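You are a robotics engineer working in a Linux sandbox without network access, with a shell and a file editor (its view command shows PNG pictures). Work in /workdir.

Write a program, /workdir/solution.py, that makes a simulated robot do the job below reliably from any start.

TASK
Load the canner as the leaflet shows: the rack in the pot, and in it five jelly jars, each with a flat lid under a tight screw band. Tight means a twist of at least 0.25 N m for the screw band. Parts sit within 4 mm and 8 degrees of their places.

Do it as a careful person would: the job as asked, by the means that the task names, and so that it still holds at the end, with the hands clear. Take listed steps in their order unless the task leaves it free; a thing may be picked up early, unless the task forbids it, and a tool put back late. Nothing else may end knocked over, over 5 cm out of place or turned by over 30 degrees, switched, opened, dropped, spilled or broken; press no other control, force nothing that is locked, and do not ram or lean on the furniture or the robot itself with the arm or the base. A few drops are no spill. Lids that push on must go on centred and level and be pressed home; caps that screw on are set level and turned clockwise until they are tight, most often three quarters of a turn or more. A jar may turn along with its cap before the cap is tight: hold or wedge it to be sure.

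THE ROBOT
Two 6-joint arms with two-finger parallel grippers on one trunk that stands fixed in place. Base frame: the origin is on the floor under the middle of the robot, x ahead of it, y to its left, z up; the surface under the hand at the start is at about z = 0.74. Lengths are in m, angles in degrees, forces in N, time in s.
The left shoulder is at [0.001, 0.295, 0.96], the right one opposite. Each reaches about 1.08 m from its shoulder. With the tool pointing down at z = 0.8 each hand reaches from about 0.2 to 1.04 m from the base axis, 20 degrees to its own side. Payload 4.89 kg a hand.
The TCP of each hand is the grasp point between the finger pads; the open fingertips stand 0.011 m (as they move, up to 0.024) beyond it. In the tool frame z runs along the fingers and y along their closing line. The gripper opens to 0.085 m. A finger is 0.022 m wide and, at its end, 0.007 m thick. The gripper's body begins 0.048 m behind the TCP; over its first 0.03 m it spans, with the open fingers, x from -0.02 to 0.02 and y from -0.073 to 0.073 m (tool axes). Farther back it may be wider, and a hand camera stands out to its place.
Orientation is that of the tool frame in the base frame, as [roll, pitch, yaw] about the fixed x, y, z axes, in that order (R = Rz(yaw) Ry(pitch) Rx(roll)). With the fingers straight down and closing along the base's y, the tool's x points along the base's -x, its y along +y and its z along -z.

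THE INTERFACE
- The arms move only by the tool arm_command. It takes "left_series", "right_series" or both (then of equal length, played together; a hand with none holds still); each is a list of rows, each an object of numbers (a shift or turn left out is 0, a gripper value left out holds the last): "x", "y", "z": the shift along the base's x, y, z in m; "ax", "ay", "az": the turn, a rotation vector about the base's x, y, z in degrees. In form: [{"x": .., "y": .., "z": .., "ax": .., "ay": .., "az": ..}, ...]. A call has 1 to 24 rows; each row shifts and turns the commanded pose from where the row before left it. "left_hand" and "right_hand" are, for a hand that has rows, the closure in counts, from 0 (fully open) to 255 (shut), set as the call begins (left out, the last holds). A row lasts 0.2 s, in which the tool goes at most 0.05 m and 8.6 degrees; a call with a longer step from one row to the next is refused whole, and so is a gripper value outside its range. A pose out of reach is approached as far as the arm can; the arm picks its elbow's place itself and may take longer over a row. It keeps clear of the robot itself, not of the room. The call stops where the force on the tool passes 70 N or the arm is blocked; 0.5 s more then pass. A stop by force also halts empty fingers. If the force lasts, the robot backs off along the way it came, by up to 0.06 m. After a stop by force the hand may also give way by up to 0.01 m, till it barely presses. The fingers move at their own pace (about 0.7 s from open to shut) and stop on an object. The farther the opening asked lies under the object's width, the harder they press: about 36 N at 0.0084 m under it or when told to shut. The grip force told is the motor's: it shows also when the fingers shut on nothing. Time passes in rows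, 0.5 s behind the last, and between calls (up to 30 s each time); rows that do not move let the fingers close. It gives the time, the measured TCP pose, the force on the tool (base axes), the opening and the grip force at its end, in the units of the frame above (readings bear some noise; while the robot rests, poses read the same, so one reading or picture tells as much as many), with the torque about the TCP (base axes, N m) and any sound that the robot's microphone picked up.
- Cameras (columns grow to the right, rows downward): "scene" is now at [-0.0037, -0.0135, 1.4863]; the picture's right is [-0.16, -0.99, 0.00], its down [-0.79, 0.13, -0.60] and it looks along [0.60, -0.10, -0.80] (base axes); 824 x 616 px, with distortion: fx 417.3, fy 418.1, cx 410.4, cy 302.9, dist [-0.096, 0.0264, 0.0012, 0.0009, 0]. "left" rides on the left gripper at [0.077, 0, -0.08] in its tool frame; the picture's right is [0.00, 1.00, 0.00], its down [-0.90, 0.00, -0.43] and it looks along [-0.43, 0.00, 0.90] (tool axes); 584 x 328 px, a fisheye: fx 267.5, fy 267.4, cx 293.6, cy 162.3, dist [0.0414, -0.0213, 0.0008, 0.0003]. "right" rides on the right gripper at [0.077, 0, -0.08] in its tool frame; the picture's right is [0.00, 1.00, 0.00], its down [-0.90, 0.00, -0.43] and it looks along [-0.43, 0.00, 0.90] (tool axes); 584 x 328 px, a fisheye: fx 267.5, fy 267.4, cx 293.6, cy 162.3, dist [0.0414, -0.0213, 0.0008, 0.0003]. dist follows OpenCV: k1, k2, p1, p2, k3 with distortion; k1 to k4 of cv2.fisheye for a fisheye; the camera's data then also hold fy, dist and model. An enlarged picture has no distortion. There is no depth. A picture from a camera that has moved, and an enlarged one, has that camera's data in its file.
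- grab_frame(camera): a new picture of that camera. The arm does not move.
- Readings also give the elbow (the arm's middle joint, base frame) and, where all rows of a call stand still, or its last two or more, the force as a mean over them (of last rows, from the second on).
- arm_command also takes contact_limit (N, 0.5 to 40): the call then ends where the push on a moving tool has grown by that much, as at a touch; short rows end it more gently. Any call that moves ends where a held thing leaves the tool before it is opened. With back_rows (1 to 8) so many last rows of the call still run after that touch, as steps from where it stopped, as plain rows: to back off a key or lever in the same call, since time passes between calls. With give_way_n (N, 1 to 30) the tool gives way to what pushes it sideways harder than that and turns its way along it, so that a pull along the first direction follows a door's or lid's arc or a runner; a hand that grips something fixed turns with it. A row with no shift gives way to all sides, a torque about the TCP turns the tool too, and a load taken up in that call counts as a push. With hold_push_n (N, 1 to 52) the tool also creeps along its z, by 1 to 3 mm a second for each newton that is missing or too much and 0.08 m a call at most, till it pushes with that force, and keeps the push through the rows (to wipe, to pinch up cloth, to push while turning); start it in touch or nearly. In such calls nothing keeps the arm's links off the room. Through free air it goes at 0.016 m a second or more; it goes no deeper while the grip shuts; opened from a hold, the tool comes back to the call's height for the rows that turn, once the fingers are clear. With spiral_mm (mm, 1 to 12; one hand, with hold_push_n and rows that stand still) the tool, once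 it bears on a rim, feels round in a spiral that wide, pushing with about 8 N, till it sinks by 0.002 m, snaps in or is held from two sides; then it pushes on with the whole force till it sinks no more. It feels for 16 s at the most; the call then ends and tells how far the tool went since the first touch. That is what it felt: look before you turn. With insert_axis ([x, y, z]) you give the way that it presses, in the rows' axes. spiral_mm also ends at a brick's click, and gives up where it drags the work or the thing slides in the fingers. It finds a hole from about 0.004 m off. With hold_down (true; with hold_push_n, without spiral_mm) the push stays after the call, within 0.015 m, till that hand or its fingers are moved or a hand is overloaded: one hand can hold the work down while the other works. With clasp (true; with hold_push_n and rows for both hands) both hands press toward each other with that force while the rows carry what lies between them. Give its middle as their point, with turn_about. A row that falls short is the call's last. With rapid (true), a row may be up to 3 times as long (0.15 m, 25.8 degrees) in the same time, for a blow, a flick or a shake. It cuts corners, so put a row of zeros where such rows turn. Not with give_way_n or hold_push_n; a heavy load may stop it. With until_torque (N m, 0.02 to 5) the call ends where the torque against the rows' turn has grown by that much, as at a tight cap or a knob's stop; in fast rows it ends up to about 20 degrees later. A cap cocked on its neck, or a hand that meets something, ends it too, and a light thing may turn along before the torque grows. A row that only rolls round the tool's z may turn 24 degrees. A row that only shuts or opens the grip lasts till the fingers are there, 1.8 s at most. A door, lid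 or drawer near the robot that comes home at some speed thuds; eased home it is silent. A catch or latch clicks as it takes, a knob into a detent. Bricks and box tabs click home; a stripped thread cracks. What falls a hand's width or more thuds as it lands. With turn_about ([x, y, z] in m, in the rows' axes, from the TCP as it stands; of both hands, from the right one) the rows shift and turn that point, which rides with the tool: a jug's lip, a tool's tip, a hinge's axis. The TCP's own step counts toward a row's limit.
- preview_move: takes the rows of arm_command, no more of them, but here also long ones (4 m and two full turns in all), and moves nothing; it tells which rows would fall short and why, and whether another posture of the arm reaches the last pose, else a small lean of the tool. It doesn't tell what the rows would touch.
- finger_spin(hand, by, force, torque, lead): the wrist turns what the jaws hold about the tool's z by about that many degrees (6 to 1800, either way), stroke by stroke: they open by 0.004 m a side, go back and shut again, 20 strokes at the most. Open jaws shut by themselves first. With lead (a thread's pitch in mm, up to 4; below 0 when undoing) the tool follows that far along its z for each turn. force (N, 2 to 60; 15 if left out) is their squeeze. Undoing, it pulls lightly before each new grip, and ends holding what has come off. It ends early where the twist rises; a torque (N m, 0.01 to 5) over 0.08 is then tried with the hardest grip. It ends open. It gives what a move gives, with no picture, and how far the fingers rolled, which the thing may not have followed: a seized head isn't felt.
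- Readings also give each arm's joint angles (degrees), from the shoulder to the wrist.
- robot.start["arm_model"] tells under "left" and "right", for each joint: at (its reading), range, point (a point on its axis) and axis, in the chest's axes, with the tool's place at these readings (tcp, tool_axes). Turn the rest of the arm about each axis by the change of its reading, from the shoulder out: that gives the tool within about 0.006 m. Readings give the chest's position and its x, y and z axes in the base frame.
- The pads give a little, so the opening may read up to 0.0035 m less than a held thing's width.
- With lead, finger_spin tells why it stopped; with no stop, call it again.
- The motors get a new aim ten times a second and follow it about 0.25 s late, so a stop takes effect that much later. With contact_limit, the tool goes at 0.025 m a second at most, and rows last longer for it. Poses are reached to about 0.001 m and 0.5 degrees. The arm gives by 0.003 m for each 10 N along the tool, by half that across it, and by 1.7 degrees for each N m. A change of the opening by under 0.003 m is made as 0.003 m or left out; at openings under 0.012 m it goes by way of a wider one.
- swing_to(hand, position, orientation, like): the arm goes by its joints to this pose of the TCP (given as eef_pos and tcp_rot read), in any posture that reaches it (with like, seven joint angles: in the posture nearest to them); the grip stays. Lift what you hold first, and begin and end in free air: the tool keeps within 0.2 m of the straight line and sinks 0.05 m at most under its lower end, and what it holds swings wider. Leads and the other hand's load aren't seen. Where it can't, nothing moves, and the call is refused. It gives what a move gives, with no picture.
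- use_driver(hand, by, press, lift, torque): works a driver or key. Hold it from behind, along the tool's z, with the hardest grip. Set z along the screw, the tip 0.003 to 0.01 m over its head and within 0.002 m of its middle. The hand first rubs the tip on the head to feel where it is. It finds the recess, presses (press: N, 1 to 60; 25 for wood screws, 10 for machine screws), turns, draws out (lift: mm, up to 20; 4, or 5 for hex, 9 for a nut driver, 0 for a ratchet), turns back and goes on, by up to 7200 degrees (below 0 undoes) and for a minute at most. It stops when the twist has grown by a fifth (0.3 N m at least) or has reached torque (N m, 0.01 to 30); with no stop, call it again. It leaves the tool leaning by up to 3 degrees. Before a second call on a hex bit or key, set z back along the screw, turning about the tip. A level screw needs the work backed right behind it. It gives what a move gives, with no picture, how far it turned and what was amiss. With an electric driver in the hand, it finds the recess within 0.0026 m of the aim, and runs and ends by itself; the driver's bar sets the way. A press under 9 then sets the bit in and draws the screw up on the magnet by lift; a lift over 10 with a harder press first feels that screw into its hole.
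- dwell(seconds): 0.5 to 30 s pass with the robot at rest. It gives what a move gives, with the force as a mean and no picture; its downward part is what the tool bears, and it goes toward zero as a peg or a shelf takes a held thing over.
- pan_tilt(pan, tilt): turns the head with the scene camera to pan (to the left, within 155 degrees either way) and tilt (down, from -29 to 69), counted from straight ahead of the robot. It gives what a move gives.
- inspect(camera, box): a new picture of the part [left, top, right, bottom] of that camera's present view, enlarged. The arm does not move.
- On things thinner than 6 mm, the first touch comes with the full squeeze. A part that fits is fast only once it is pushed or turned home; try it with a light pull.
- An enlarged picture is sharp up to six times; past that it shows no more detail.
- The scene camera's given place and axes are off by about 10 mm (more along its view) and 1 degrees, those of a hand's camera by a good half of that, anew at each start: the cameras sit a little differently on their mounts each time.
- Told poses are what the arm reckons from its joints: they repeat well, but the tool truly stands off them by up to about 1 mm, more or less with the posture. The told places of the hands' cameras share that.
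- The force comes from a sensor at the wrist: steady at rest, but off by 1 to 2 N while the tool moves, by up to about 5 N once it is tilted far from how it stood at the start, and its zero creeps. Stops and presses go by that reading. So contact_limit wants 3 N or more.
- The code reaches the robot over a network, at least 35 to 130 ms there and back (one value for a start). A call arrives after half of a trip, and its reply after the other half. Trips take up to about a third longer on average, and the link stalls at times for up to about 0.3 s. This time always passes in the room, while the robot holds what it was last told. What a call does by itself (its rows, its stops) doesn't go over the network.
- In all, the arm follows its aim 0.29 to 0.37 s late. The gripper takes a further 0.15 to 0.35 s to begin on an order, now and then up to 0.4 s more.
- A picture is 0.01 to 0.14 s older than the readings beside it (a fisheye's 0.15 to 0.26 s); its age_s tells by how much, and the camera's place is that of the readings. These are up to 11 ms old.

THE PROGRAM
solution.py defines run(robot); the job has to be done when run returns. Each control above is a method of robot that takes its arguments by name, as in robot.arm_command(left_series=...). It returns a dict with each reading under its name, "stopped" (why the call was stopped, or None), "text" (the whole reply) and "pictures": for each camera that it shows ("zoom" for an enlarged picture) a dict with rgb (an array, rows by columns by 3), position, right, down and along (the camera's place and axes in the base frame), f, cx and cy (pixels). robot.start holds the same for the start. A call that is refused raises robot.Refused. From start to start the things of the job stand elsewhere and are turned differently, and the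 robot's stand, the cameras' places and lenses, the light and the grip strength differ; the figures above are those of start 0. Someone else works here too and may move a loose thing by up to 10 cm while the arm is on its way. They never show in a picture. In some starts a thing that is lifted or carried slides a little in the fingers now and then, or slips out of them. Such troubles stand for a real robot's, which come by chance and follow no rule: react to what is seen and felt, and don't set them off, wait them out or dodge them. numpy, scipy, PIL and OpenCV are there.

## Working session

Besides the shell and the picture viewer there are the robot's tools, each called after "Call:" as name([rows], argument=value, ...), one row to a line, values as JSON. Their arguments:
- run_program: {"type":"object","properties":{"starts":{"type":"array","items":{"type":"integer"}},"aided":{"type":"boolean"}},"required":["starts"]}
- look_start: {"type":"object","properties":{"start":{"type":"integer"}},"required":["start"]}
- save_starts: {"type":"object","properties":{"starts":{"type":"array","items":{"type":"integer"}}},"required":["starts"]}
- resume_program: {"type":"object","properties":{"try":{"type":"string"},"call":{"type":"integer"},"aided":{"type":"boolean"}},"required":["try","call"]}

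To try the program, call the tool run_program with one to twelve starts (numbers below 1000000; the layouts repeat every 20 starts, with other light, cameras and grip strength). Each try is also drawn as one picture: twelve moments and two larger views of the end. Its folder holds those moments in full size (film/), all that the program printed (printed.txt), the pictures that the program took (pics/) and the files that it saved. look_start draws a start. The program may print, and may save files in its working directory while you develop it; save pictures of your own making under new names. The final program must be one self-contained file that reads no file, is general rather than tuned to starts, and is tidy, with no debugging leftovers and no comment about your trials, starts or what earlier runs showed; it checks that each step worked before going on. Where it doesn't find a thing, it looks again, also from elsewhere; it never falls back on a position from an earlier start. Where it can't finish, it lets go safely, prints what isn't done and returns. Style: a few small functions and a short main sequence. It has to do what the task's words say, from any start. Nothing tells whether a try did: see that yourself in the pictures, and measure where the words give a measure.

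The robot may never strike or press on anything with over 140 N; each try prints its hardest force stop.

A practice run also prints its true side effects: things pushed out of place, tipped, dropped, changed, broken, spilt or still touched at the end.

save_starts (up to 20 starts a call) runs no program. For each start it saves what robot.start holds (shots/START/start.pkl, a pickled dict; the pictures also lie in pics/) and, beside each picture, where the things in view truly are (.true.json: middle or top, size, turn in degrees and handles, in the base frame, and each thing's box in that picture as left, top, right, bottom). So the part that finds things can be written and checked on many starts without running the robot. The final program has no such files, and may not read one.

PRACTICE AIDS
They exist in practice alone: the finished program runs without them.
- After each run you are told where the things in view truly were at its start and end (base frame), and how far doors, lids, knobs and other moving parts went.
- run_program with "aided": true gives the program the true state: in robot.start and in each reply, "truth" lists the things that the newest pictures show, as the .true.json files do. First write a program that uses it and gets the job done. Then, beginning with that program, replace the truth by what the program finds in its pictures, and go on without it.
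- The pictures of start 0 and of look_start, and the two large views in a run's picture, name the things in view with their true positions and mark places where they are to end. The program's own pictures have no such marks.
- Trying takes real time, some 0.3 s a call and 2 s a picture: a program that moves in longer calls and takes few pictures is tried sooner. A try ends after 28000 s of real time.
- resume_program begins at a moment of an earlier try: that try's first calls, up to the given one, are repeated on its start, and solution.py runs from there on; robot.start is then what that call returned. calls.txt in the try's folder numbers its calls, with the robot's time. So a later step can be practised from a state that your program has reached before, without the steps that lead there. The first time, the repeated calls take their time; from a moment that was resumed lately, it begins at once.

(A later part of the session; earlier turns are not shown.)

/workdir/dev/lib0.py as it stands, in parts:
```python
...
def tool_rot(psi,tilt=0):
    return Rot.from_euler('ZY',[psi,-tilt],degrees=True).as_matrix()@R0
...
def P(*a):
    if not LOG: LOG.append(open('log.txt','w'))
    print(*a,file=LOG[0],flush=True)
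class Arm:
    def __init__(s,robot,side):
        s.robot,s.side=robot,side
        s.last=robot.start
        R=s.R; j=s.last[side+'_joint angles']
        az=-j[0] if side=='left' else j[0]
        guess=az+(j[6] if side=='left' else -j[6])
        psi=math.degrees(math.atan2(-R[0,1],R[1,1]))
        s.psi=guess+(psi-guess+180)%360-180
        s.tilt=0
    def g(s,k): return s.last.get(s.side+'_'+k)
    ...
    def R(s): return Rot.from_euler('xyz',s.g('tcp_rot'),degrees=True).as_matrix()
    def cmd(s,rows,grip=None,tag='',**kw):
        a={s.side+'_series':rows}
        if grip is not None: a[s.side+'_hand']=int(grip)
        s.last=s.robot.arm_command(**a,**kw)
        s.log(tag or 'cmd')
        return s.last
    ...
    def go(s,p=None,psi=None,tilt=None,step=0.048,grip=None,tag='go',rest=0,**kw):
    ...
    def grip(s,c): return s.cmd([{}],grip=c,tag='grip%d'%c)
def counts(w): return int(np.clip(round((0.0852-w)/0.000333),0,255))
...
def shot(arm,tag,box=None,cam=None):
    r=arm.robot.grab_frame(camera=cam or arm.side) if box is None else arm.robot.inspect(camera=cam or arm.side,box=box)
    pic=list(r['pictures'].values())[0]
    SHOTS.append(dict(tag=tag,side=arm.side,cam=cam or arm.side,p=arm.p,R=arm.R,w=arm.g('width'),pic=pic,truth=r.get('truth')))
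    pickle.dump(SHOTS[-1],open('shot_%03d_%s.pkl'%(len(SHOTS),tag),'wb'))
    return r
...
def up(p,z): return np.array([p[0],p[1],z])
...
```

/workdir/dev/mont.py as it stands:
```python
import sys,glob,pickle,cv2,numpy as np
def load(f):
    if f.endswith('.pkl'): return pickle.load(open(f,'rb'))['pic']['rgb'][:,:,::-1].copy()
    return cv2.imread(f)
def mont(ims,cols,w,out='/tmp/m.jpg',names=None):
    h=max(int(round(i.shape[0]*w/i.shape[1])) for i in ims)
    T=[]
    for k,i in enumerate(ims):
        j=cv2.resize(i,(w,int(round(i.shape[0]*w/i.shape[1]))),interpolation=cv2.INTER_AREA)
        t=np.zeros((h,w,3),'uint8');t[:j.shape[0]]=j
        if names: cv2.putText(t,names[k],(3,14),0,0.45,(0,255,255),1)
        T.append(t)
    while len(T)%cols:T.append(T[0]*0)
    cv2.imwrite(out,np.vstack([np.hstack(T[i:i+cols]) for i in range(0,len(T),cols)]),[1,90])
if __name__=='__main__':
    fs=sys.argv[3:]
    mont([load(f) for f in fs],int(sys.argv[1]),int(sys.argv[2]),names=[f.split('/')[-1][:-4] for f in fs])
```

```bash
cd /workdir; cat runs/008*/log.txt | sed 's/, /,/g'
```

```text
 107.6 l press [0.5586,-0.1623,0.8474] [180.0,0.2,-100.1] F [-1.26,1.22,8.48] T [-0.03,-0.06,0.01] w 0.0591 25.0  
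 109.1 l turn [0.5587,-0.1624,0.8466] [-179.8,-0.2,179.9] F [-0.3,-1.2,7.2] T [0.02,-0.03,0.05] w 0.0591 24.9  
     pot [0.617,-0.112,0.79] y-86.0 t0 | ack [0.617,-0.112,0.814] y-86.0 t0 | jar [0.558,-0.162,0.793] y-107.0 t0 | and [0.558,-0.162,0.833] y-90.0 t0 REL -77.0
 111.0 l grip52 [0.5587,-0.1624,0.8467] [-179.9,-0.2,179.9] F [0.05,-0.19,0.79] T [0.03,0.03,0.02] w 0.0684 0.1  
 112.0 l up [0.558,-0.162,0.8728] [-179.8,0.2,179.9] F [0.0,-0.1,0.5] T [0.0,0.0,0.0] w 0.0684 0.1  
 113.9 l back [0.5587,-0.1615,0.8728] [-179.8,0.2,-59.9] F [0.2,-0.1,0.7] T [0.02,0.04,0.01] w 0.0465 0.0  
 116.2 l touch [0.5585,-0.1621,0.8619] [-179.8,0.2,-60.1] F [0.7,-0.1,1.9] T [0.02,0.09,0.02] w 0.0465 0.0 stopped in row 8 (left hand): the force on the tool changed by as much as was asked; the c 
 118.2 l press [0.5585,-0.1627,0.8615] [-179.8,-0.5,-60.1] F [-1.91,1.51,20.04] T [0.02,0.13,0.01] w 0.0444 8.4  
 119.5 l turn25 [0.559,-0.1631,0.8609] [-179.9,0.1,-119.9] F [-2.2,0.5,23.9] T [0.11,0.08,0.06] w 0.0444 7.6  
     pot [0.617,-0.112,0.79] y-86.0 t0 | ack [0.617,-0.112,0.814] y-86.0 t0 | jar [0.559,-0.163,0.793] y-107.0 t0 | and [0.559,-0.163,0.832] y-150.0 t0 REL -137.0
 121.1 l turn25 [0.5589,-0.1631,0.8603] [-179.8,0.5,180.0] F [-1.4,1.0,23.9] T [0.2,0.08,0.09] w 0.0441 7.2  
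     pot [0.617,-0.112,0.79] y-86.0 t0 | ack [0.617,-0.112,0.814] y-86.0 t0 | jar [0.559,-0.163,0.793] y-107.0 t0 | and [0.559,-0.163,0.831] y150.0 t0 REL -197.0
 122.5 l turn25 [0.5588,-0.1632,0.8596] [179.8,0.3,120.0] F [-2.2,1.7,23.3] T [-0.05,0.11,0.06] w 0.0441 7.0  
     pot [0.617,-0.112,0.79] y-86.0 t0 | ack [0.617,-0.112,0.814] y-86.0 t0 | jar [0.559,-0.163,0.793] y-107.0 t0 | and [0.559,-0.163,0.83] y90.0 t0 REL -257.0
 124.2 l turn25 [0.5589,-0.163,0.859] [179.9,0.2,60.0] F [-2.5,1.3,24.6] T [0.05,0.06,0.07] w 0.0441 7.0  
     pot [0.617,-0.112,0.79] y-86.0 t0 | ack [0.618,-0.112,0.814] y-86.0 t0 | jar [0.559,-0.163,0.793] y-107.0 t0 | and [0.559,-0.163,0.83] y30.0 t0 REL -317.0
 126.3 l press [0.5596,-0.1636,0.857] [179.6,0.1,59.9] F [-4.51,3.42,41.35] T [0.2,0.3,0.01] w 0.0504 16.2  
 127.6 l turn52 [0.5597,-0.164,0.8564] [179.6,0.0,45.3] F [-6.0,2.9,53.8] T [0.27,0.38,0.06] w 0.0513 18.9  
     pot [0.617,-0.112,0.79] y-86.0 t0 | ack [0.618,-0.113,0.814] y-86.0 t0 | jar [0.56,-0.163,0.793] y-107.0 t0 | and [0.56,-0.163,0.829] y16.0 t0 REL -331.0
 129.1 l turn52 [0.5595,-0.1639,0.8564] [179.4,-0.3,30.2] F [-4.8,3.3,51.3] T [0.19,0.15,0.06] w 0.0513 17.4  
     pot [0.617,-0.112,0.79] y-86.0 t0 | ack [0.618,-0.113,0.814] y-86.0 t0 | jar [0.56,-0.163,0.793] y-108.0 t0 | and [0.56,-0.163,0.829] y1.0 t0 REL -345.0
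 130.6 l turn52 [0.5595,-0.1638,0.8561] [179.2,-0.5,15.1] F [-5.7,4.7,52.5] T [0.22,0.19,0.06] w 0.0513 19.0  
     pot [0.617,-0.112,0.79] y-86.0 t0 | ack [0.618,-0.113,0.814] y-86.0 t0 | jar [0.56,-0.164,0.793] y-108.0 t0 | and [0.56,-0.164,0.829] y-15.0 t0 REL -1.0
 132.2 l turn52 [0.5598,-0.1641,0.8559] [179.5,-0.4,0.2] F [-5.6,3.1,52.7] T [0.13,0.2,0.06] w 0.0513 18.8  
     pot [0.617,-0.112,0.79] y-86.0 t0 | ack [0.618,-0.113,0.814] y-86.0 t0 | jar [0.56,-0.164,0.793] y-108.0 t0 | and [0.56,-0.164,0.829] y-29.0 t0 REL -15.0
 133.7 l turn52 [0.5598,-0.1642,0.8559] [179.6,-0.8,-14.9] F [-5.2,3.7,49.2] T [0.12,0.32,0.07] w 0.0513 17.9  
     pot [0.617,-0.112,0.79] y-86.0 t0 | ack [0.618,-0.113,0.814] y-86.0 t0 | jar [0.561,-0.164,0.793] y-108.0 t0 | and [0.56,-0.164,0.829] y-45.0 t0 REL -31.0
 135.1 l turn52 [0.5598,-0.164,0.8555] [179.7,-1.0,-29.8] F [-5.5,4.0,53.8] T [0.1,0.15,0.05] w 0.0513 18.7  
     pot [0.617,-0.112,0.79] y-86.0 t0 | ack [0.619,-0.113,0.814] y-86.0 t0 | jar [0.561,-0.164,0.793] y-108.0 t0 | and [0.561,-0.164,0.829] y-59.0 t0 REL -45.0
 137.9 l up [0.559,-0.1626,0.8588] [179.9,-0.5,-29.8] F [0.8,-0.1,2.0] T [0.02,0.02,0.02] w 0.042 0.3 stopped in row 5 (left hand): the held thing left the tool; the commanded pose is now the  
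     pot [0.617,-0.112,0.79] y-86.0 t0 | ack [0.619,-0.113,0.814] y-86.0 t0 | jar [0.559,-0.163,0.793] y-108.0 t0 | and [0.559,-0.163,0.829] y-59.0 t0 REL -45.0
```

```bash
cd /workdir/dev; cat > e3.py <<'E'
def state(L,c):
    r=L.robot.grab_frame(camera='scene'); 
    T={t['name'][-3:]:t for t in r['truth'] if np.hypot(*(np.array(t['centre'][:2])-c[:2]))<0.085}
    P('    ',' | '.join('%s %s y%s t%s'%(n,t['centre'],t['yaw'],t['tilt']) for n,t in T.items() if n!='lid'),'REL',(T['and']['yaw']-T['jar']['yaw']-94)%360-360)
    return T['jar']['yaw']
def cur(L): return math.degrees(math.atan2(-L.R[0,1],L.R[1,1]))
def run(robot):
    L=Arm(robot,'left'); c=L.p; psi=L.psi
    L.cmd([{}]*2+[{'az':-20}]*4,hold_push_n=10,tag='turn')
    L.grip(counts(0.068)); L.cmd([{'z':0.025}],tag='up')
    L.cmd([{'az':20}]*6,grip=counts(0.042),tag='back')
    L.cmd([{'z':-0.002}]*12,contact_limit=5,tag='touch')
    L.cmd([{}]*2+[{'az':-20}]*15,hold_push_n=20,tag='turn20'); state(L,c)
    L.cmd([{'z':0.015}],tag='up')
    L.cmd([{'az':20}]*15,tag='back')
    L.cmd([{'z':-0.002}]*12,contact_limit=5,tag='touch')
    L.cmd([{}]*3,hold_push_n=52,tag='press')
    shot(L,'press',[190,130,390,328])
    L.cmd([{'az':-5}]*24,hold_push_n=52,until_torque=0.12,tag='turn52'); j=state(L,c)
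    if not L.last['stopped']: L.cmd([{'az':-5}]*24,hold_push_n=52,until_torque=0.12,tag='turn52'); j=state(L,c)
    for k in range(8):
        L.cmd([{'az':-4}]*2,hold_push_n=52,tag='turn52')
        if abs(state(L,c)-j)>12: break
    shot(L,'end',[190,130,390,328])
    L.cmd([{'z':0.03}],tag='up');state(L,c)
E
cat lib0.py e3.py > ../solution.py
```

```text
(no output)
```

Call:
resume_program(try="005_start0", call=89, aided=true)

```text
start 0: the program ran to its end; ended at 138 s after 23 calls; force stops 0; side effects: none; picture: runs/009_start0/film.png
truly, at the start (base frame, m): canner pot middle [0.617, -0.112, 0.79], turned -86.0 degrees; jar rack middle [0.636, 0.226, 0.81], turned -86.0 degrees; jelly jar middle [0.404, -0.206, 0.779], turned -89.0 degrees; flat lid middle [0.689, -0.354, 0.763], turned -80.0 degrees; jelly jar middle [0.369, -0.292, 0.779], turned 113.0 degrees; flat lid middle [0.704, -0.437, 0.763], turned -80.0 degrees; jelly jar middle [0.438, -0.403, 0.779], turned -143.0 degrees; flat lid middle [0.72, -0.521, 0.763], turned -80.0 degrees; jelly jar middle [0.488, -0.526, 0.779], turned 44.0 degrees; flat lid middle [0.614, -0.41, 0.763], turned -80.0 degrees; jelly jar middle [0.479, -0.627, 0.779], turned -16.0 degrees; flat lid middle [0.629, -0.495, 0.763], turned -80.0 degrees; screw band middle [0.399, -0.106, 0.748], turned -105.0 degrees; screw band middle [0.431, -0.016, 0.748], turned -91.0 degrees; screw band middle [0.409, 0.086, 0.748], turned 26.0 degrees; screw band middle [0.57, 0.426, 0.748], turned 94.0 degrees
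truly, at the end (base frame, m): canner pot middle [0.617, -0.112, 0.79], turned -86.0 degrees; jar rack middle [0.619, -0.114, 0.814], turned -86.0 degrees; jelly jar middle [0.404, -0.206, 0.779], turned -89.0 degrees; flat lid middle [0.689, -0.354, 0.763], turned -80.0 degrees; jelly jar middle [0.369, -0.292, 0.779], turned 113.0 degrees; flat lid middle [0.704, -0.437, 0.763], turned -80.0 degrees; jelly jar middle [0.56, -0.164, 0.793], turned -133.0 degrees; flat lid middle [0.72, -0.521, 0.763], turned -80.0 degrees; jelly jar middle [0.488, -0.526, 0.779], turned 44.0 degrees; flat lid middle [0.56, -0.164, 0.833], turned -72.0 degrees; jelly jar middle [0.479, -0.627, 0.779], turned -16.0 degrees; flat lid middle [0.629, -0.495, 0.763], turned -80.0 degrees; screw band middle [0.399, -0.106, 0.748], turned -105.0 degrees; screw band middle [0.56, -0.164, 0.828], turned -135.0 degrees; screw band middle [0.409, 0.086, 0.748], turned 26.0 degrees; screw band middle [0.405, 0.241, 0.748], turned 72.0 degrees
```

```bash
cd /workdir; cat runs/009*/log.txt | sed 's/, /,/g'; cd dev; python3 mont.py 4 480 ../runs/009*/shot*.pkl ../runs/005*/shot_*{jarheld,jarover,jardone,lidheld,lidover,liddone,bandheld,bandover,rackheld,rackover}.pkl
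```

```text
 108.2 l turn [0.5586,-0.1623,0.8467] [-179.7,0.2,-179.9] F [0.1,-1.9,7.8] T [0.13,-0.06,0.04] w 0.0591 24.9  
 109.9 l grip52 [0.5585,-0.1623,0.8467] [-179.9,0.1,-179.9] F [-0.11,-0.63,0.61] T [0.13,0.0,0.02] w 0.0681 0.2  
 110.8 l up [0.5583,-0.1618,0.8674] [-179.9,0.1,-179.9] F [-0.2,0.0,0.1] T [0.0,-0.02,0.01] w 0.0684 0.0  
 112.7 l back [0.5585,-0.1619,0.8677] [-179.9,0.2,-60.0] F [-0.3,-0.1,-0.1] T [0.02,-0.05,0.01] w 0.0423 0.1  
 114.5 l touch [0.5584,-0.1618,0.8627] [-179.9,0.2,-60.2] F [0.0,0.0,1.2] T [0.0,-0.01,0.01] w 0.0423 0.0 stopped in row 5 (left hand): the force on the tool changed by as much as was asked; the c 
 118.8 l turn20 [0.559,-0.1624,0.8592] [179.8,-0.2,-0.1] F [-1.4,0.3,17.2] T [0.1,0.04,0.03] w 0.0387 4.5  
     pot [0.617,-0.112,0.79] y-86.0 t0 | ack [0.617,-0.112,0.814] y-86.0 t0 | jar [0.559,-0.163,0.793] y-112.0 t0 | and [0.559,-0.163,0.829] y-29.0 t0 REL -11.0
 119.8 l up [0.558,-0.1614,0.8652] [-180.0,0.3,-0.1] F [-0.6,-0.6,0.4] T [0.09,-0.09,0.01] w 0.0417 0.1 stopped in row 1 (left hand): the held thing left the tool; the commanded pose is now the  
 123.5 l back [0.5583,-0.1615,0.8652] [-179.9,0.5,-60.0] F [-0.3,0.0,0.7] T [0.01,-0.04,0.01] w 0.0417 0.1  
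 125.4 l touch [0.5583,-0.1612,0.8592] [180.0,0.5,-60.2] F [-0.3,-0.5,1.9] T [0.04,-0.05,0.02] w 0.0417 0.1 stopped in row 6 (left hand): the force on the tool changed by as much as was asked; the c 
 127.6 l press [0.5584,-0.1617,0.8583] [-179.8,-0.2,-60.1] F [-5.01,5.32,27.97] T [0.25,0.15,0.01] w 0.0441 11.0  
 132.0 l turn52 [0.5617,-0.163,0.8585] [-179.5,0.6,-141.3] F [-0.4,0.8,7.3] T [-0.02,0.08,-0.01] w 0.0399 0.8 stopped in row 18 (left hand): the torque grew by the amount asked; the commanded pose is  
     pot [0.617,-0.112,0.79] y-86.0 t0 | ack [0.618,-0.113,0.814] y-86.0 t0 | jar [0.557,-0.162,0.793] y-115.0 t0 | and [0.557,-0.162,0.829] y-114.0 t0 REL -93.0
 133.2 l turn52 [0.5612,-0.1634,0.858] [-179.5,0.7,-149.2] F [-4.5,3.9,30.1] T [0.48,0.35,0.12] w 0.0405 8.4  
     pot [0.617,-0.112,0.79] y-86.0 t0 | ack [0.618,-0.114,0.814] y-86.0 t0 | jar [0.56,-0.165,0.793] y-119.0 t0 | and [0.56,-0.165,0.828] y-119.0 t0 REL -94.0
 135.2 l turn52 [0.5617,-0.1636,0.854] [-179.2,0.7,-157.1] F [-9.8,8.1,47.2] T [0.57,0.39,0.11] w 0.0549 25.8  
     pot [0.617,-0.112,0.791] y-86.0 t0 | ack [0.619,-0.114,0.814] y-86.0 t0 | jar [0.56,-0.165,0.793] y-125.0 t0 | and [0.56,-0.165,0.828] y-127.0 t0 REL -96.0
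 136.5 l turn52 [0.5625,-0.1636,0.8564] [-179.4,1.0,-164.9] F [-6.0,7.9,53.1] T [0.6,0.29,0.22] w 0.0459 16.0  
     pot [0.617,-0.112,0.79] y-86.0 t0 | ack [0.619,-0.114,0.814] y-86.0 t0 | jar [0.561,-0.165,0.793] y-133.0 t0 | and [0.561,-0.165,0.828] y-134.0 t0 REL -95.0
 137.6 l up [0.561,-0.1633,0.8611] [-179.2,0.6,-165.5] F [0.2,-0.2,0.1] T [0.03,0.04,0.0] w 0.0381 0.0 stopped in row 1 (left hand): the held thing left the tool; the commanded pose is now the  
     pot [0.617,-0.112,0.79] y-86.0 t0 | ack [0.619,-0.114,0.814] y-86.0 t0 | jar [0.56,-0.164,0.793] y-133.0 t0 | and [0.56,-0.164,0.828] y-135.0 t0 REL -96.0
```

View /tmp/m.jpg

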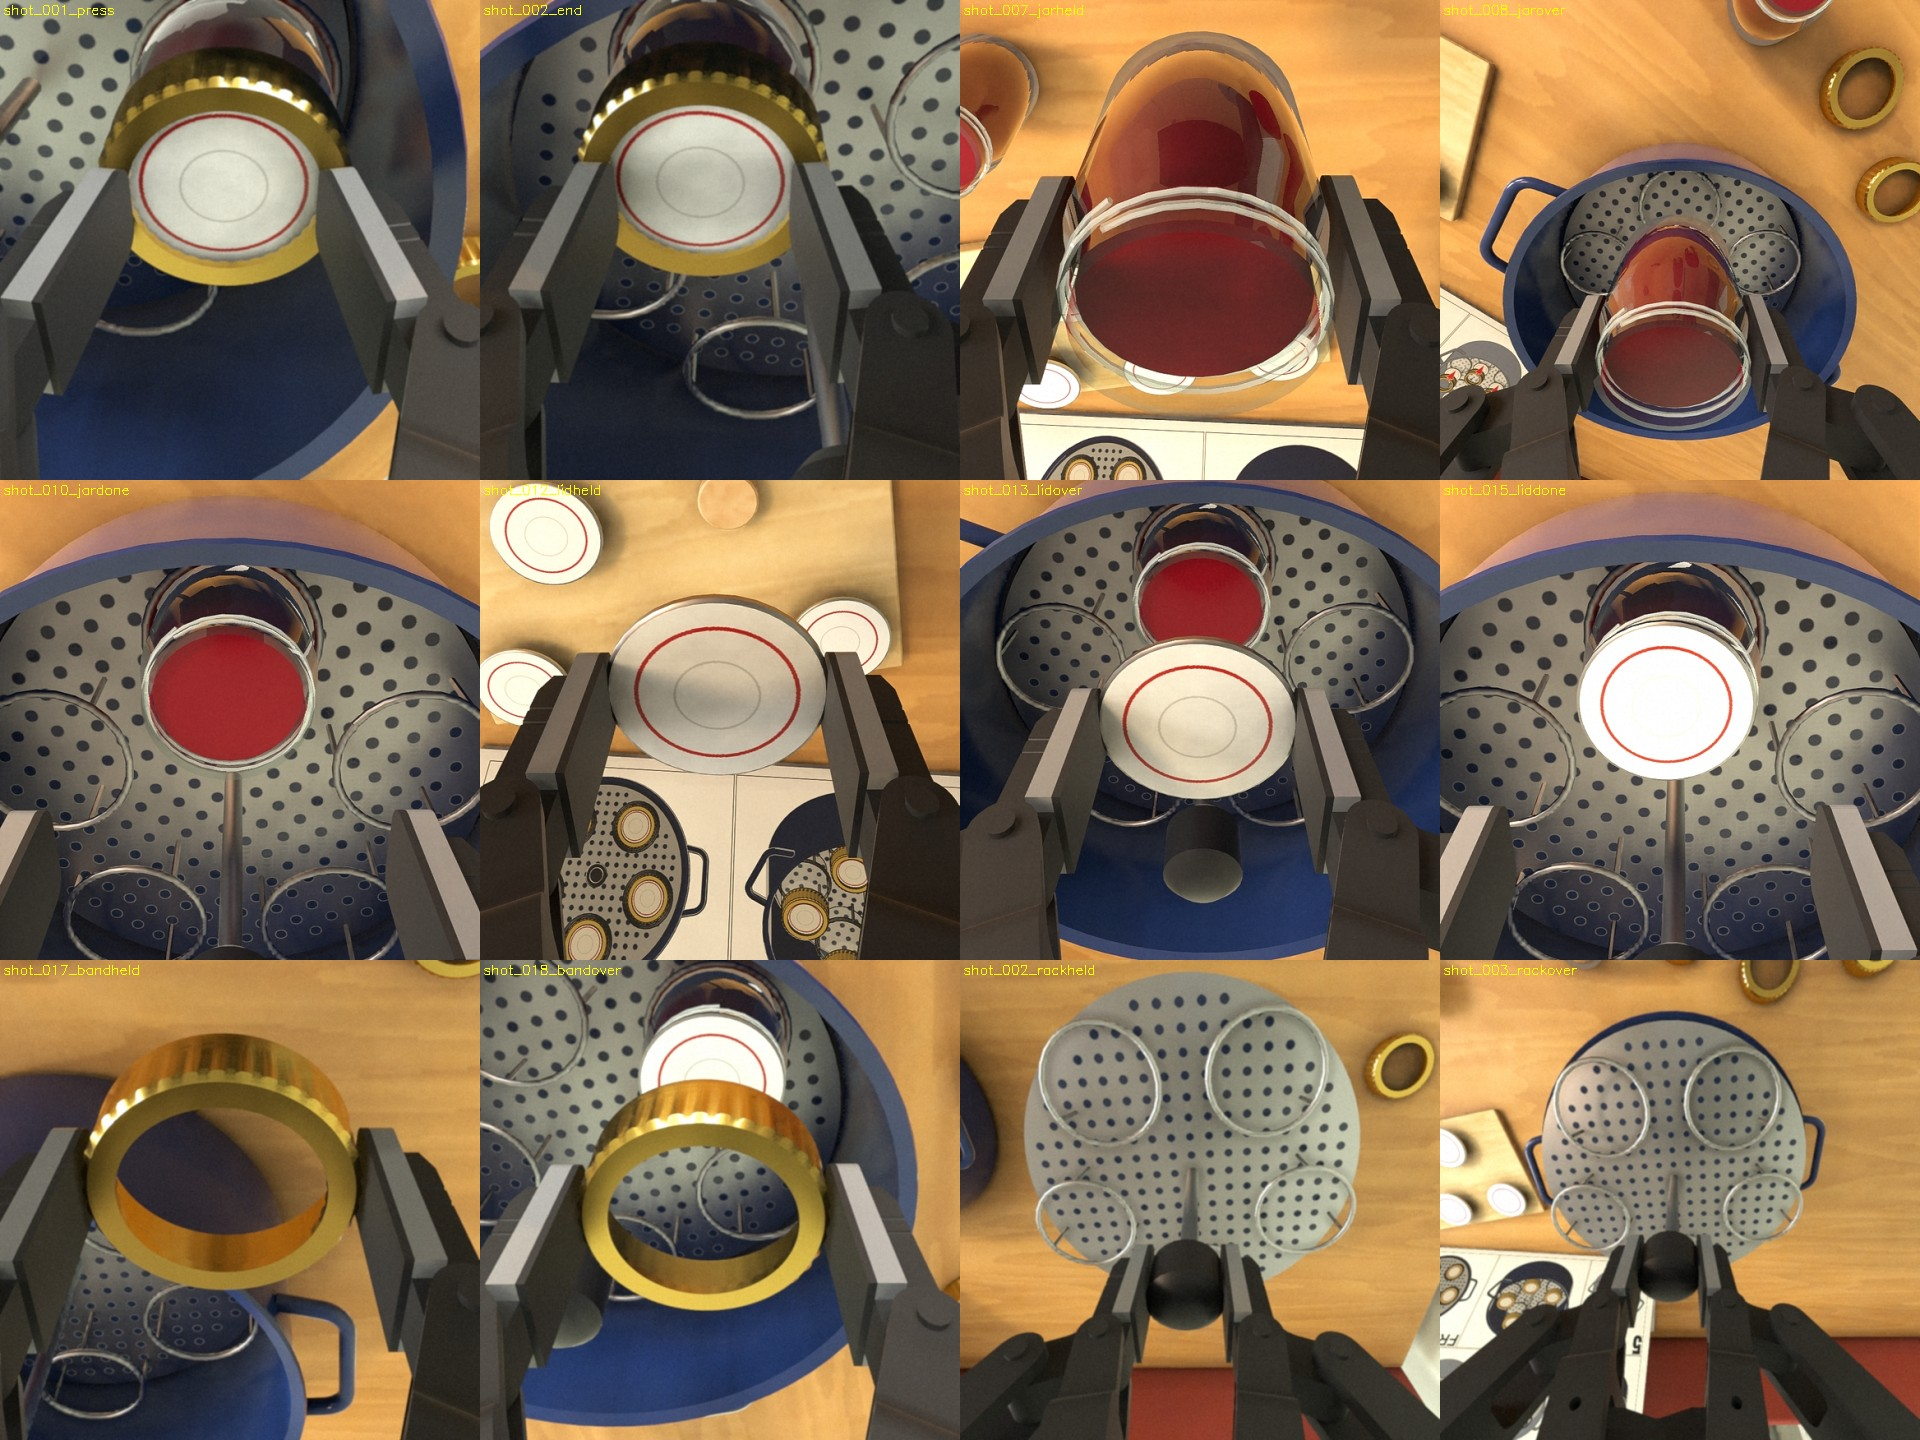

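```bash
cd /workdir/dev; tail -1 ../runs/009_start0/calls.txt; cat > e3.py <<'E'
def state(L,c):
    r=L.robot.grab_frame(camera='scene'); 
    T={t['name'][-3:]:t for t in r['truth'] if np.hypot(*(np.array(t['centre'][:2])-c[:2]))<0.085}
    P('    ',' | '.join('%s %s y%s t%s'%(n,t['centre'],t['yaw'],t['tilt']) for n,t in T.items() if n!='lid'),'REL',(T['and']['yaw']-T['jar']['yaw']-94)%360-360)
    return T
def vec(v,k=('x','y','z')): return dict(zip(k,map(float,v)))
def roll(L,d,n): return [vec(L.R[:,2]*d,('ax','ay','az'))]*n
def run(robot):
    L=Arm(robot,'left'); c=L.p
    L.cmd([{'z':0.02}],grip=counts(0.068))
    def regrip():
        L.cmd([{'z':0.004}],grip=counts(0.068),tag='open'); L.cmd([{'z':0.02}],tag='up')
        c=np.array(state(L,L.p)['and']['centre'])
        L.go(up(c,0.87),60,0); L.go(up(c,0.842),rest=1); L.grip(255)
    regrip()
    L.cmd([{}]*4,hold_push_n=12,tag='press')
    for k in range(2): L.cmd(roll(L,5,2),hold_push_n=12,tag='flat')
    y=L.R[:,1]
    for s in (1,1,-1,-1,-1,-1): L.cmd([vec(y*s*0.0006)]*2,hold_push_n=12,tag='side')
    state(L,c)
    for k in range(2): L.cmd(roll(L,5,2),hold_push_n=12,tag='side-turn')
    state(L,c)
    regrip()
    L.cmd([{'z':0.003}],tag='lift')
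    L.cmd([vec(L.R[:,0]*2,('ax','ay','az'))]*2,turn_about=[0,0,-0.06],tag='tilt')
    L.cmd([{}]*5,hold_push_n=12,tag='press');state(L,c)
    for k in range(4): L.cmd(roll(L,5,2),hold_push_n=12,tag='tilt-turn')
    state(L,c)
    L.cmd([{'z':0.004}],grip=counts(0.068),tag='open');state(L,c)
E
cat lib0.py e3.py > ../solution.py
```

```text
112 137.7 s grab_frame
```

Call:
resume_program(try="009_start0", call=112, aided=true)

```text
start 0: the program crashed; ended at 161 s after 24 calls; force stops 0; side effects: none; picture: runs/010_start0/film.png
truly, at the start (base frame, m): canner pot middle [0.617, -0.112, 0.79], turned -86.0 degrees; jar rack middle [0.636, 0.226, 0.81], turned -86.0 degrees; jelly jar middle [0.404, -0.206, 0.779], turned -89.0 degrees; flat lid middle [0.689, -0.354, 0.763], turned -80.0 degrees; jelly jar middle [0.369, -0.292, 0.779], turned 113.0 degrees; flat lid middle [0.704, -0.437, 0.763], turned -80.0 degrees; jelly jar middle [0.438, -0.403, 0.779], turned -143.0 degrees; flat lid middle [0.72, -0.521, 0.763], turned -80.0 degrees; jelly jar middle [0.488, -0.526, 0.779], turned 44.0 degrees; flat lid middle [0.614, -0.41, 0.763], turned -80.0 degrees; jelly jar middle [0.479, -0.627, 0.779], turned -16.0 degrees; flat lid middle [0.629, -0.495, 0.763], turned -80.0 degrees; screw band middle [0.399, -0.106, 0.748], turned -105.0 degrees; screw band middle [0.431, -0.016, 0.748], turned -91.0 degrees; screw band middle [0.409, 0.086, 0.748], turned 26.0 degrees; screw band middle [0.57, 0.426, 0.748], turned 94.0 degrees
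truly, at the end (base frame, m): canner pot middle [0.617, -0.112, 0.79], turned -86.0 degrees; jar rack middle [0.62, -0.115, 0.814], turned -86.0 degrees; jelly jar middle [0.404, -0.206, 0.779], turned -89.0 degrees; flat lid middle [0.689, -0.354, 0.763], turned -80.0 degrees; jelly jar middle [0.369, -0.292, 0.779], turned 113.0 degrees; flat lid middle [0.704, -0.437, 0.763], turned -80.0 degrees; jelly jar middle [0.561, -0.166, 0.793], turned -172.0 degrees; flat lid middle [0.72, -0.521, 0.763], turned -80.0 degrees; jelly jar middle [0.488, -0.526, 0.779], turned 44.0 degrees; flat lid middle [0.561, -0.166, 0.833], turned -111.0 degrees; jelly jar middle [0.479, -0.627, 0.779], turned -16.0 degrees; flat lid middle [0.629, -0.495, 0.763], turned -80.0 degrees; screw band middle [0.399, -0.106, 0.748], turned -105.0 degrees; screw band middle [0.561, -0.166, 0.828], turned -174.0 degrees; screw band middle [0.409, 0.086, 0.748], turned 26.0 degrees; screw band middle [0.405, 0.241, 0.748], turned 72.0 degrees
Traceback (most recent call last):
  File "solution.py", line 99, in run
    regrip()
    ~~~~~~^^
  File "solution.py", line 90, in regrip
    L.go(up(c,0.87),60,0); L.go(up(c,0.842),rest=1); L.grip(255)
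    ~~~~^^^^^^^^^^^^^^^^^
  File "solution.py", line 51, in go
    s.cmd(rows[k:k+24],grip=grip,tag=tag,**kw)
    ~~~~~^^^^^^^^^^^^^^^^^^^^^^^^^^^^^^^^^^^^^
  File "solution.py", line 29, in cmd
    s.last=s.robot.arm_command(**a,**kw)
           ~~~~~~~~~~~~~~~~~~~^^^^^^^^^^
Refused: row 1 steps farther than a row can; nothing moved
```

```bash
cd /workdir; cat runs/010*/log.txt | sed 's/, /,/g'
```

```text
 138.6 l cmd [0.561,-0.1632,0.8811] [-179.2,0.6,-165.5] F [0.2,0.2,-0.3] T [-0.04,0.02,0.01] w 0.0681 0.2  
 139.5 l open [0.5611,-0.1628,0.8849] [-179.2,0.6,-165.5] F [0.4,0.6,-0.6] T [-0.09,0.04,0.0] w 0.0681 0.0  
 140.4 l up [0.5612,-0.1632,0.9048] [-179.2,0.6,-165.5] F [-0.6,0.2,-0.2] T [-0.03,-0.1,0.01] w 0.0681 0.1  
     pot [0.617,-0.112,0.79] y-86.0 t0 | ack [0.619,-0.114,0.814] y-86.0 t0 | jar [0.56,-0.164,0.793] y-133.0 t0 | and [0.56,-0.164,0.828] y-135.0 t0 REL -96.0
 142.5 l go [0.5597,-0.164,0.8707] [-180.0,0.2,-119.9] F [-0.3,0.1,0.7] T [-0.01,-0.05,0.02] w 0.0681 0.1  
 143.6 l go [0.5599,-0.1638,0.8411] [-179.9,-0.3,-120.0] F [-0.3,0.3,0.5] T [-0.05,-0.04,0.01] w 0.0675 0.1  
 145.5 l grip255 [0.5599,-0.1639,0.8414] [-179.9,-0.3,-120.0] F [-0.07,0.26,0.52] T [-0.03,-0.01,0.01] w 0.0585 34.9  
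 147.0 l press [0.5603,-0.1643,0.8412] [-179.8,-0.3,-120.0] F [-1.68,1.9,10.75] T [-0.05,0.09,0.0] w 0.0585 35.5  
 148.1 l flat [0.5605,-0.1642,0.841] [-179.7,-0.1,-129.8] F [-0.1,1.6,11.5] T [0.01,-0.17,0.06] w 0.0585 35.4  
 149.2 l flat [0.5605,-0.1643,0.841] [-179.6,-0.1,-140.0] F [0.2,0.5,12.8] T [0.1,0.07,0.08] w 0.0585 34.7  
 150.2 l side [0.5605,-0.1641,0.841] [-179.5,-0.2,-140.1] F [0.5,-1.0,11.1] T [0.02,0.1,0.04] w 0.0585 34.7  
 151.3 l side [0.5595,-0.1632,0.8412] [-179.5,-0.2,-140.2] F [1.1,-2.2,11.6] T [0.04,0.07,0.02] w 0.0585 34.8  
 152.4 l side [0.5595,-0.1632,0.8411] [-179.6,-0.1,-140.2] F [0.6,0.5,12.8] T [0.11,0.05,-0.01] w 0.0585 35.4  
 153.5 l side [0.5599,-0.1635,0.8411] [-179.6,-0.1,-140.2] F [-1.5,0.9,11.2] T [0.14,0.06,0.0] w 0.0585 35.4  
 154.6 l side [0.5607,-0.1648,0.841] [-179.7,-0.1,-140.2] F [-2.4,2.1,12.4] T [0.11,0.1,-0.01] w 0.0585 34.8  
 155.8 l side [0.5613,-0.1654,0.8409] [-179.7,-0.1,-140.1] F [-3.2,4.0,12.5] T [0.09,0.13,0.03] w 0.0585 34.3  
     pot [0.617,-0.112,0.79] y-86.0 t0 | ack [0.619,-0.115,0.814] y-86.0 t0 | jar [0.562,-0.165,0.793] y-152.0 t0 | and [0.562,-0.165,0.828] y-154.0 t0 REL -96.0
 157.0 l side-turn [0.5613,-0.1658,0.841] [-179.6,-0.1,-149.8] F [-2.1,2.3,11.7] T [0.1,0.14,0.12] w 0.0585 35.4  
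 158.1 l side-turn [0.5612,-0.1656,0.841] [-179.7,0.1,-160.1] F [-1.7,0.5,12.2] T [0.1,0.15,0.09] w 0.0585 34.6  
     pot [0.617,-0.112,0.79] y-86.0 t0 | ack [0.62,-0.115,0.814] y-86.0 t0 | jar [0.561,-0.166,0.793] y-172.0 t0 | and [0.561,-0.166,0.828] y-173.0 t0 REL -95.0
 159.8 l open [0.5613,-0.1658,0.839] [-179.7,0.1,-160.1] F [0.3,-0.2,1.0] T [0.04,0.05,0.02] w 0.0684 0.2  
 160.7 l up [0.5611,-0.1654,0.8587] [-179.7,0.2,-160.1] F [-0.5,-0.2,-0.1] T [0.02,-0.08,0.0] w 0.0684 0.1  
     pot [0.617,-0.112,0.79] y-86.0 t0 | ack [0.62,-0.115,0.814] y-86.0 t0 | jar [0.561,-0.166,0.793] y-172.0 t0 | and [0.561,-0.166,0.828] y-174.0 t0 REL -96.0
```

```bash
cd /workdir/dev; python3 - <<'E'
s=open('lib0.py').read()
s=s.replace("        s.last=robot.start\n        R=s.R;","        s.last=robot.start\n        s.sync()\n    def sync(s):\n        side=s.side\n        R=s.R;")
open('lib0.py','w').write(s)
E
cat > h3.py <<'E'
def state(L,c):
    r=L.robot.grab_frame(camera='scene'); 
    T={t['name'][-3:]:t for t in r['truth'] if np.hypot(*(np.array(t['centre'][:2])-c[:2]))<0.085}
    P('    ',' | '.join('%s %s y%s t%s'%(n,t['centre'],t['yaw'],t['tilt']) for n,t in T.items() if n!='lid'),'REL',(T['and']['yaw']-T['jar']['yaw']-94)%360-360)
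    return T
def vec(v,k=('x','y','z')): return dict(zip(k,map(float,v)))
def roll(L,d,n): return [vec(L.R[:,2]*d,('ax','ay','az'))]*n
def level(L,c,z,psi,grip=None):
    L.sync(); L.cmd([vec(Rot.from_matrix(tool_rot(L.psi)@L.R.T).as_rotvec(degrees=True)/3,('ax','ay','az'))]*3,tag='level'); L.go(up(c,z),psi,0,grip=grip)
E
cat > e3.py <<'E'
def run(robot):
    L=Arm(robot,'left'); c=L.p
    L.cmd([{'z':0.02}],grip=counts(0.068))
    def regrip(psi):
        L.cmd([{'z':0.002}],grip=counts(0.068),tag='open'); L.cmd([{'z':0.02}],tag='up')
        c=np.array(state(L,L.p)['and']['centre'])
        level(L,c,0.87,psi); L.go(up(c,0.842),rest=1); L.grip(255)
    for sg in (1,-1):
        regrip(40)
        L.cmd([{'z':0.002}],tag='lift')
        for k in range(4):
            L.cmd([vec(L.R[:,0]*1.5*sg,('ax','ay','az'))]*2,turn_about=[0,0,-0.06],tag='tilt'); 
        state(L,c)
        L.cmd(roll(L,4,3),tag='tilt-turn'); state(L,c)
        L.cmd([vec(L.R[:,0]*-3*sg,('ax','ay','az'))]*4,turn_about=[0,0,-0.06],tag='untilt'); 
    L.cmd([{'z':0.002}],grip=counts(0.068),tag='open');state(L,c)
E
cat lib0.py h3.py e3.py > ../solution.py
```

```text
(no output)
```

Call:
resume_program(try="009_start0", call=112, aided=true)

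```text
start 0: the program ran to its end; ended at 173 s after 35 calls; force stops 0; side effects: none; picture: runs/011_start0/film.png
truly, at the start (base frame, m): canner pot middle [0.617, -0.112, 0.79], turned -86.0 degrees; jar rack middle [0.636, 0.226, 0.81], turned -86.0 degrees; jelly jar middle [0.404, -0.206, 0.779], turned -89.0 degrees; flat lid middle [0.689, -0.354, 0.763], turned -80.0 degrees; jelly jar middle [0.369, -0.292, 0.779], turned 113.0 degrees; flat lid middle [0.704, -0.437, 0.763], turned -80.0 degrees; jelly jar middle [0.438, -0.403, 0.779], turned -143.0 degrees; flat lid middle [0.72, -0.521, 0.763], turned -80.0 degrees; jelly jar middle [0.488, -0.526, 0.779], turned 44.0 degrees; flat lid middle [0.614, -0.41, 0.763], turned -80.0 degrees; jelly jar middle [0.479, -0.627, 0.779], turned -16.0 degrees; flat lid middle [0.629, -0.495, 0.763], turned -80.0 degrees; screw band middle [0.399, -0.106, 0.748], turned -105.0 degrees; screw band middle [0.431, -0.016, 0.748], turned -91.0 degrees; screw band middle [0.409, 0.086, 0.748], turned 26.0 degrees; screw band middle [0.57, 0.426, 0.748], turned 94.0 degrees
truly, at the end (base frame, m): canner pot middle [0.617, -0.112, 0.79], turned -86.0 degrees; jar rack middle [0.619, -0.114, 0.814], turned -86.0 degrees; jelly jar middle [0.404, -0.206, 0.779], turned -89.0 degrees; flat lid middle [0.689, -0.354, 0.763], turned -80.0 degrees; jelly jar middle [0.369, -0.292, 0.779], turned 113.0 degrees; flat lid middle [0.704, -0.437, 0.763], turned -80.0 degrees; jelly jar middle [0.56, -0.163, 0.793], turned -156.0 degrees; flat lid middle [0.72, -0.521, 0.763], turned -80.0 degrees; jelly jar middle [0.488, -0.526, 0.779], turned 44.0 degrees; flat lid middle [0.56, -0.164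, 0.833], turned -95.0 degrees; jelly jar middle [0.479, -0.627, 0.779], turned -16.0 degrees; flat lid middle [0.629, -0.495, 0.763], turned -80.0 degrees; screw band middle [0.399, -0.106, 0.748], turned -105.0 degrees; screw band middle [0.56, -0.163, 0.828], turned -158.0 degrees; screw band middle [0.409, 0.086, 0.748], turned 26.0 degrees; screw band middle [0.57, 0.426, 0.748], turned 94.0 degrees
```

```bash
cd /workdir; cat runs/011*/log.txt | sed 's/, /,/g'
```

```text
 138.6 l cmd [0.561,-0.1632,0.8811] [-179.2,0.6,-165.5] F [0.2,0.2,-0.3] T [-0.04,0.02,0.01] w 0.0681 0.2  
 139.5 l open [0.5612,-0.1628,0.8835] [-179.2,0.6,-165.5] F [0.4,0.6,-0.5] T [-0.08,0.04,0.01] w 0.0681 0.0  
 140.4 l up [0.5609,-0.163,0.9023] [-179.2,0.6,-165.5] F [-0.4,0.4,-0.1] T [-0.06,-0.08,0.01] w 0.0675 0.0  
     pot [0.617,-0.112,0.79] y-86.0 t0 | ack [0.619,-0.114,0.814] y-86.0 t0 | jar [0.56,-0.164,0.793] y-133.0 t0 | and [0.56,-0.164,0.828] y-135.0 t0 REL -96.0
 141.9 l level [0.5608,-0.1634,0.903] [-179.9,0.2,-165.5] F [-0.2,-0.1,-0.2] T [0.0,-0.05,0.01] w 0.0681 0.0  
 143.4 l go [0.5599,-0.1643,0.8697] [179.8,-0.1,-139.9] F [-0.2,0.2,0.5] T [-0.04,-0.02,0.01] w 0.0681 0.0  
 144.5 l go [0.5605,-0.1636,0.8419] [-179.7,-0.2,-140.0] F [0.3,0.3,0.5] T [-0.03,0.06,0.01] w 0.0675 0.2  
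 146.4 l grip255 [0.5606,-0.1637,0.8423] [-179.7,-0.2,-140.0] F [0.28,0.23,0.74] T [-0.06,0.02,0.01] w 0.0588 35.2  
 147.3 l lift [0.5603,-0.1637,0.843] [-179.7,-0.2,-140.0] F [0.0,0.2,-2.6] T [-0.02,0.01,0.0] w 0.0588 35.6  
 148.4 l tilt [0.5587,-0.161,0.8433] [-177.1,-0.1,-140.0] F [-0.2,-0.4,-2.2] T [0.07,-0.03,0.02] w 0.0588 35.5  
 149.5 l tilt [0.5564,-0.1585,0.8445] [-174.1,-0.2,-140.1] F [0.1,-0.7,0.4] T [0.1,0.01,0.03] w 0.0588 35.5  
 150.6 l tilt [0.5538,-0.1563,0.8449] [-170.9,0.0,-140.1] F [0.1,0.0,3.3] T [0.15,0.13,0.01] w 0.0588 35.7  
 151.7 l tilt [0.5515,-0.1541,0.8456] [-168.3,0.1,-140.1] F [-0.7,1.5,3.1] T [0.2,0.17,0.02] w 0.0588 35.6  
     pot [0.617,-0.112,0.79] y-86.0 t0 | ack [0.619,-0.114,0.814] y-86.0 t0 | jar [0.558,-0.162,0.797] y-133.0 t11 | and [0.553,-0.157,0.832] y-135.0 t11 REL -96.0
 153.1 l tilt-turn [0.5522,-0.1543,0.8454] [-168.6,2.1,-151.7] F [-1.1,0.1,4.7] T [0.06,0.17,0.04] w 0.0588 35.3  
     pot [0.617,-0.112,0.79] y-86.0 t0 | ack [0.619,-0.114,0.814] y-86.0 t0 | jar [0.558,-0.162,0.797] y-144.0 t11 | and [0.554,-0.157,0.832] y-146.0 t11 REL -96.0
 154.8 l untilt [0.5582,-0.1651,0.8428] [179.8,2.5,-152.1] F [-0.2,1.5,2.1] T [-0.12,-0.03,0.01] w 0.0588 35.2  
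 156.3 l open [0.558,-0.1651,0.8442] [179.8,2.5,-152.1] F [-0.4,0.5,0.0] T [-0.06,-0.06,0.0] w 0.0675 0.2  
 157.2 l up [0.558,-0.1649,0.864] [179.8,2.5,-152.1] F [0.0,-0.1,0.2] T [0.04,0.0,0.01] w 0.0675 0.1  
     pot [0.617,-0.112,0.79] y-86.0 t0 | ack [0.619,-0.114,0.814] y-86.0 t0 | jar [0.559,-0.165,0.793] y-144.0 t0 | and [0.559,-0.165,0.828] y-146.0 t0 REL -96.0
 158.6 l level [0.558,-0.165,0.8642] [-179.8,0.0,-152.1] F [0.1,-0.5,0.5] T [0.08,0.02,0.01] w 0.0675 0.0  
 159.7 l go [0.5592,-0.1653,0.8703] [180.0,-0.2,-139.6] F [0.5,0.3,0.2] T [-0.04,0.07,0.0] w 0.0675 0.3  
 160.9 l go [0.5589,-0.1643,0.842] [179.7,0.2,-140.2] F [-0.4,0.0,0.8] T [-0.01,-0.05,0.0] w 0.0675 0.1  
 162.7 l grip255 [0.559,-0.1643,0.8423] [179.7,0.2,-140.2] F [-0.31,0.24,0.73] T [-0.09,-0.08,0.01] w 0.0588 35.7  
 163.6 l lift [0.559,-0.1643,0.8423] [179.7,0.2,-140.2] F [-0.3,0.4,-2.1] T [-0.07,-0.06,0.01] w 0.0588 35.5  
 164.7 l tilt [0.5613,-0.1675,0.8432] [176.8,0.1,-140.2] F [0.2,-0.1,-0.4] T [0.02,-0.03,0.01] w 0.0588 35.7  
 165.8 l tilt [0.563,-0.1697,0.8445] [173.8,0.0,-140.2] F [-0.4,-0.8,1.5] T [0.0,-0.18,-0.02] w 0.0588 35.4  
 166.9 l tilt [0.5649,-0.1722,0.8449] [171.3,0.2,-140.2] F [0.1,0.2,3.7] T [-0.18,-0.17,-0.01] w 0.0588 35.3  
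 168.0 l tilt [0.5672,-0.1746,0.8453] [168.5,0.0,-140.2] F [0.5,-0.5,5.7] T [-0.21,-0.19,-0.03] w 0.0588 35.7  
     pot [0.617,-0.112,0.79] y-86.0 t0 | ack [0.619,-0.114,0.814] y-86.0 t0 | jar [0.561,-0.168,0.797] y-144.0 t11 | and [0.565,-0.173,0.832] y-145.0 t11 REL -95.0
 169.5 l tilt-turn [0.5672,-0.1747,0.8452] [168.2,-2.2,-151.9] F [0.3,-0.1,5.0] T [-0.02,-0.11,0.01] w 0.0588 35.6  
     pot [0.617,-0.112,0.79] y-86.0 t0 | ack [0.619,-0.114,0.814] y-86.0 t0 | jar [0.561,-0.167,0.797] y-156.0 t11 | and [0.565,-0.173,0.832] y-157.0 t11 REL -95.0
 171.2 l untilt [0.5612,-0.1639,0.8423] [179.9,-2.1,-152.1] F [0.4,-0.4,1.4] T [0.15,0.05,0.0] w 0.0588 35.8  
 172.6 l open [0.5609,-0.1628,0.8445] [-179.7,-2.4,-152.1] F [0.1,-0.3,-0.1] T [0.04,0.0,0.01] w 0.0675 0.1  
     pot [0.617,-0.112,0.79] y-86.0 t0 | ack [0.619,-0.114,0.814] y-86.0 t0 | jar [0.56,-0.163,0.793] y-156.0 t0 | and [0.56,-0.163,0.828] y-158.0 t0 REL -96.0
```

```bash
cd /workdir/dev; cat > e3.py <<'E'
def F(L): return np.array(L.g('mean force') or L.g('force'))
def run(robot):
    L=Arm(robot,'left'); c=L.p
    L.cmd([{'z':0.02}],grip=counts(0.046))
    for w,f,psi in [(0.046,52,90),(0.046,64,40),(0.040,64,130)]:
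        c=np.array(state(L,L.p)['and']['centre'])
        level(L,c,0.866,psi,grip=counts(w))
        L.cmd([{'z':-0.002}]*8,contact_limit=5,tag='touch')
        for k in range(5):
            f0=F(L)
            if abs(f0[2]-f)<2 and np.hypot(*f0[:2])<2: break
            L.cmd([vec(np.array([f0[0]*0.00015,f0[1]*0.00015,-min(f-f0[2],35)*0.0003])/3)]*3+[{}]*2,tag='press')
        for k in range(3):
            L.cmd([{'az':-5}]*2,tag='turn'); state(L,c)
        L.cmd([{'z':0.005}]*4,tag='up');L.cmd([{'z':0.005}]*3,tag='up')
    state(L,c)
E
cat lib0.py h3.py e3.py > ../solution.py
```

```text
(no output)
```

Call:
resume_program(try="009_start0", call=112, aided=true)

```text
start 0: the program ran to its end; ended at 213 s after 53 calls; force stops 0; side effects: sk band1 is still touched; picture: runs/012_start0/film.png
truly, at the start (base frame, m): canner pot middle [0.617, -0.112, 0.79], turned -86.0 degrees; jar rack middle [0.636, 0.226, 0.81], turned -86.0 degrees; jelly jar middle [0.404, -0.206, 0.779], turned -89.0 degrees; flat lid middle [0.689, -0.354, 0.763], turned -80.0 degrees; jelly jar middle [0.369, -0.292, 0.779], turned 113.0 degrees; flat lid middle [0.704, -0.437, 0.763], turned -80.0 degrees; jelly jar middle [0.438, -0.403, 0.779], turned -143.0 degrees; flat lid middle [0.72, -0.521, 0.763], turned -80.0 degrees; jelly jar middle [0.488, -0.526, 0.779], turned 44.0 degrees; flat lid middle [0.614, -0.41, 0.763], turned -80.0 degrees; jelly jar middle [0.479, -0.627, 0.779], turned -16.0 degrees; flat lid middle [0.629, -0.495, 0.763], turned -80.0 degrees; screw band middle [0.399, -0.106, 0.748], turned -105.0 degrees; screw band middle [0.431, -0.016, 0.748], turned -91.0 degrees; screw band middle [0.409, 0.086, 0.748], turned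 26.0 degrees; screw band middle [0.57, 0.426, 0.748], turned 94.0 degrees
truly, at the end (base frame, m): canner pot middle [0.617, -0.112, 0.79], turned -86.0 degrees; jar rack middle [0.621, -0.115, 0.814], turned -85.0 degrees; jelly jar middle [0.404, -0.206, 0.779], turned -89.0 degrees; flat lid middle [0.689, -0.354, 0.763], turned -80.0 degrees; jelly jar middle [0.369, -0.292, 0.779], turned 113.0 degrees; flat lid middle [0.704, -0.437, 0.763], turned -80.0 degrees; jelly jar middle [0.561, -0.165, 0.793], turned 140.0 degrees; flat lid middle [0.72, -0.521, 0.763], turned -80.0 degrees; jelly jar middle [0.488, -0.526, 0.779], turned 44.0 degrees; flat lid middle [0.56, -0.166, 0.833], turned -160.0 degrees; jelly jar middle [0.479, -0.627, 0.779], turned -16.0 degrees; flat lid middle [0.629, -0.495, 0.763], turned -80.0 degrees; screw band middle [0.399, -0.106, 0.748], turned -105.0 degrees; screw band middle [0.561, -0.165, 0.828], turned 136.0 degrees; screw band middle [0.409, 0.086, 0.748], turned 26.0 degrees; screw band middle [0.57, 0.426, 0.748], turned 94.0 degrees
```

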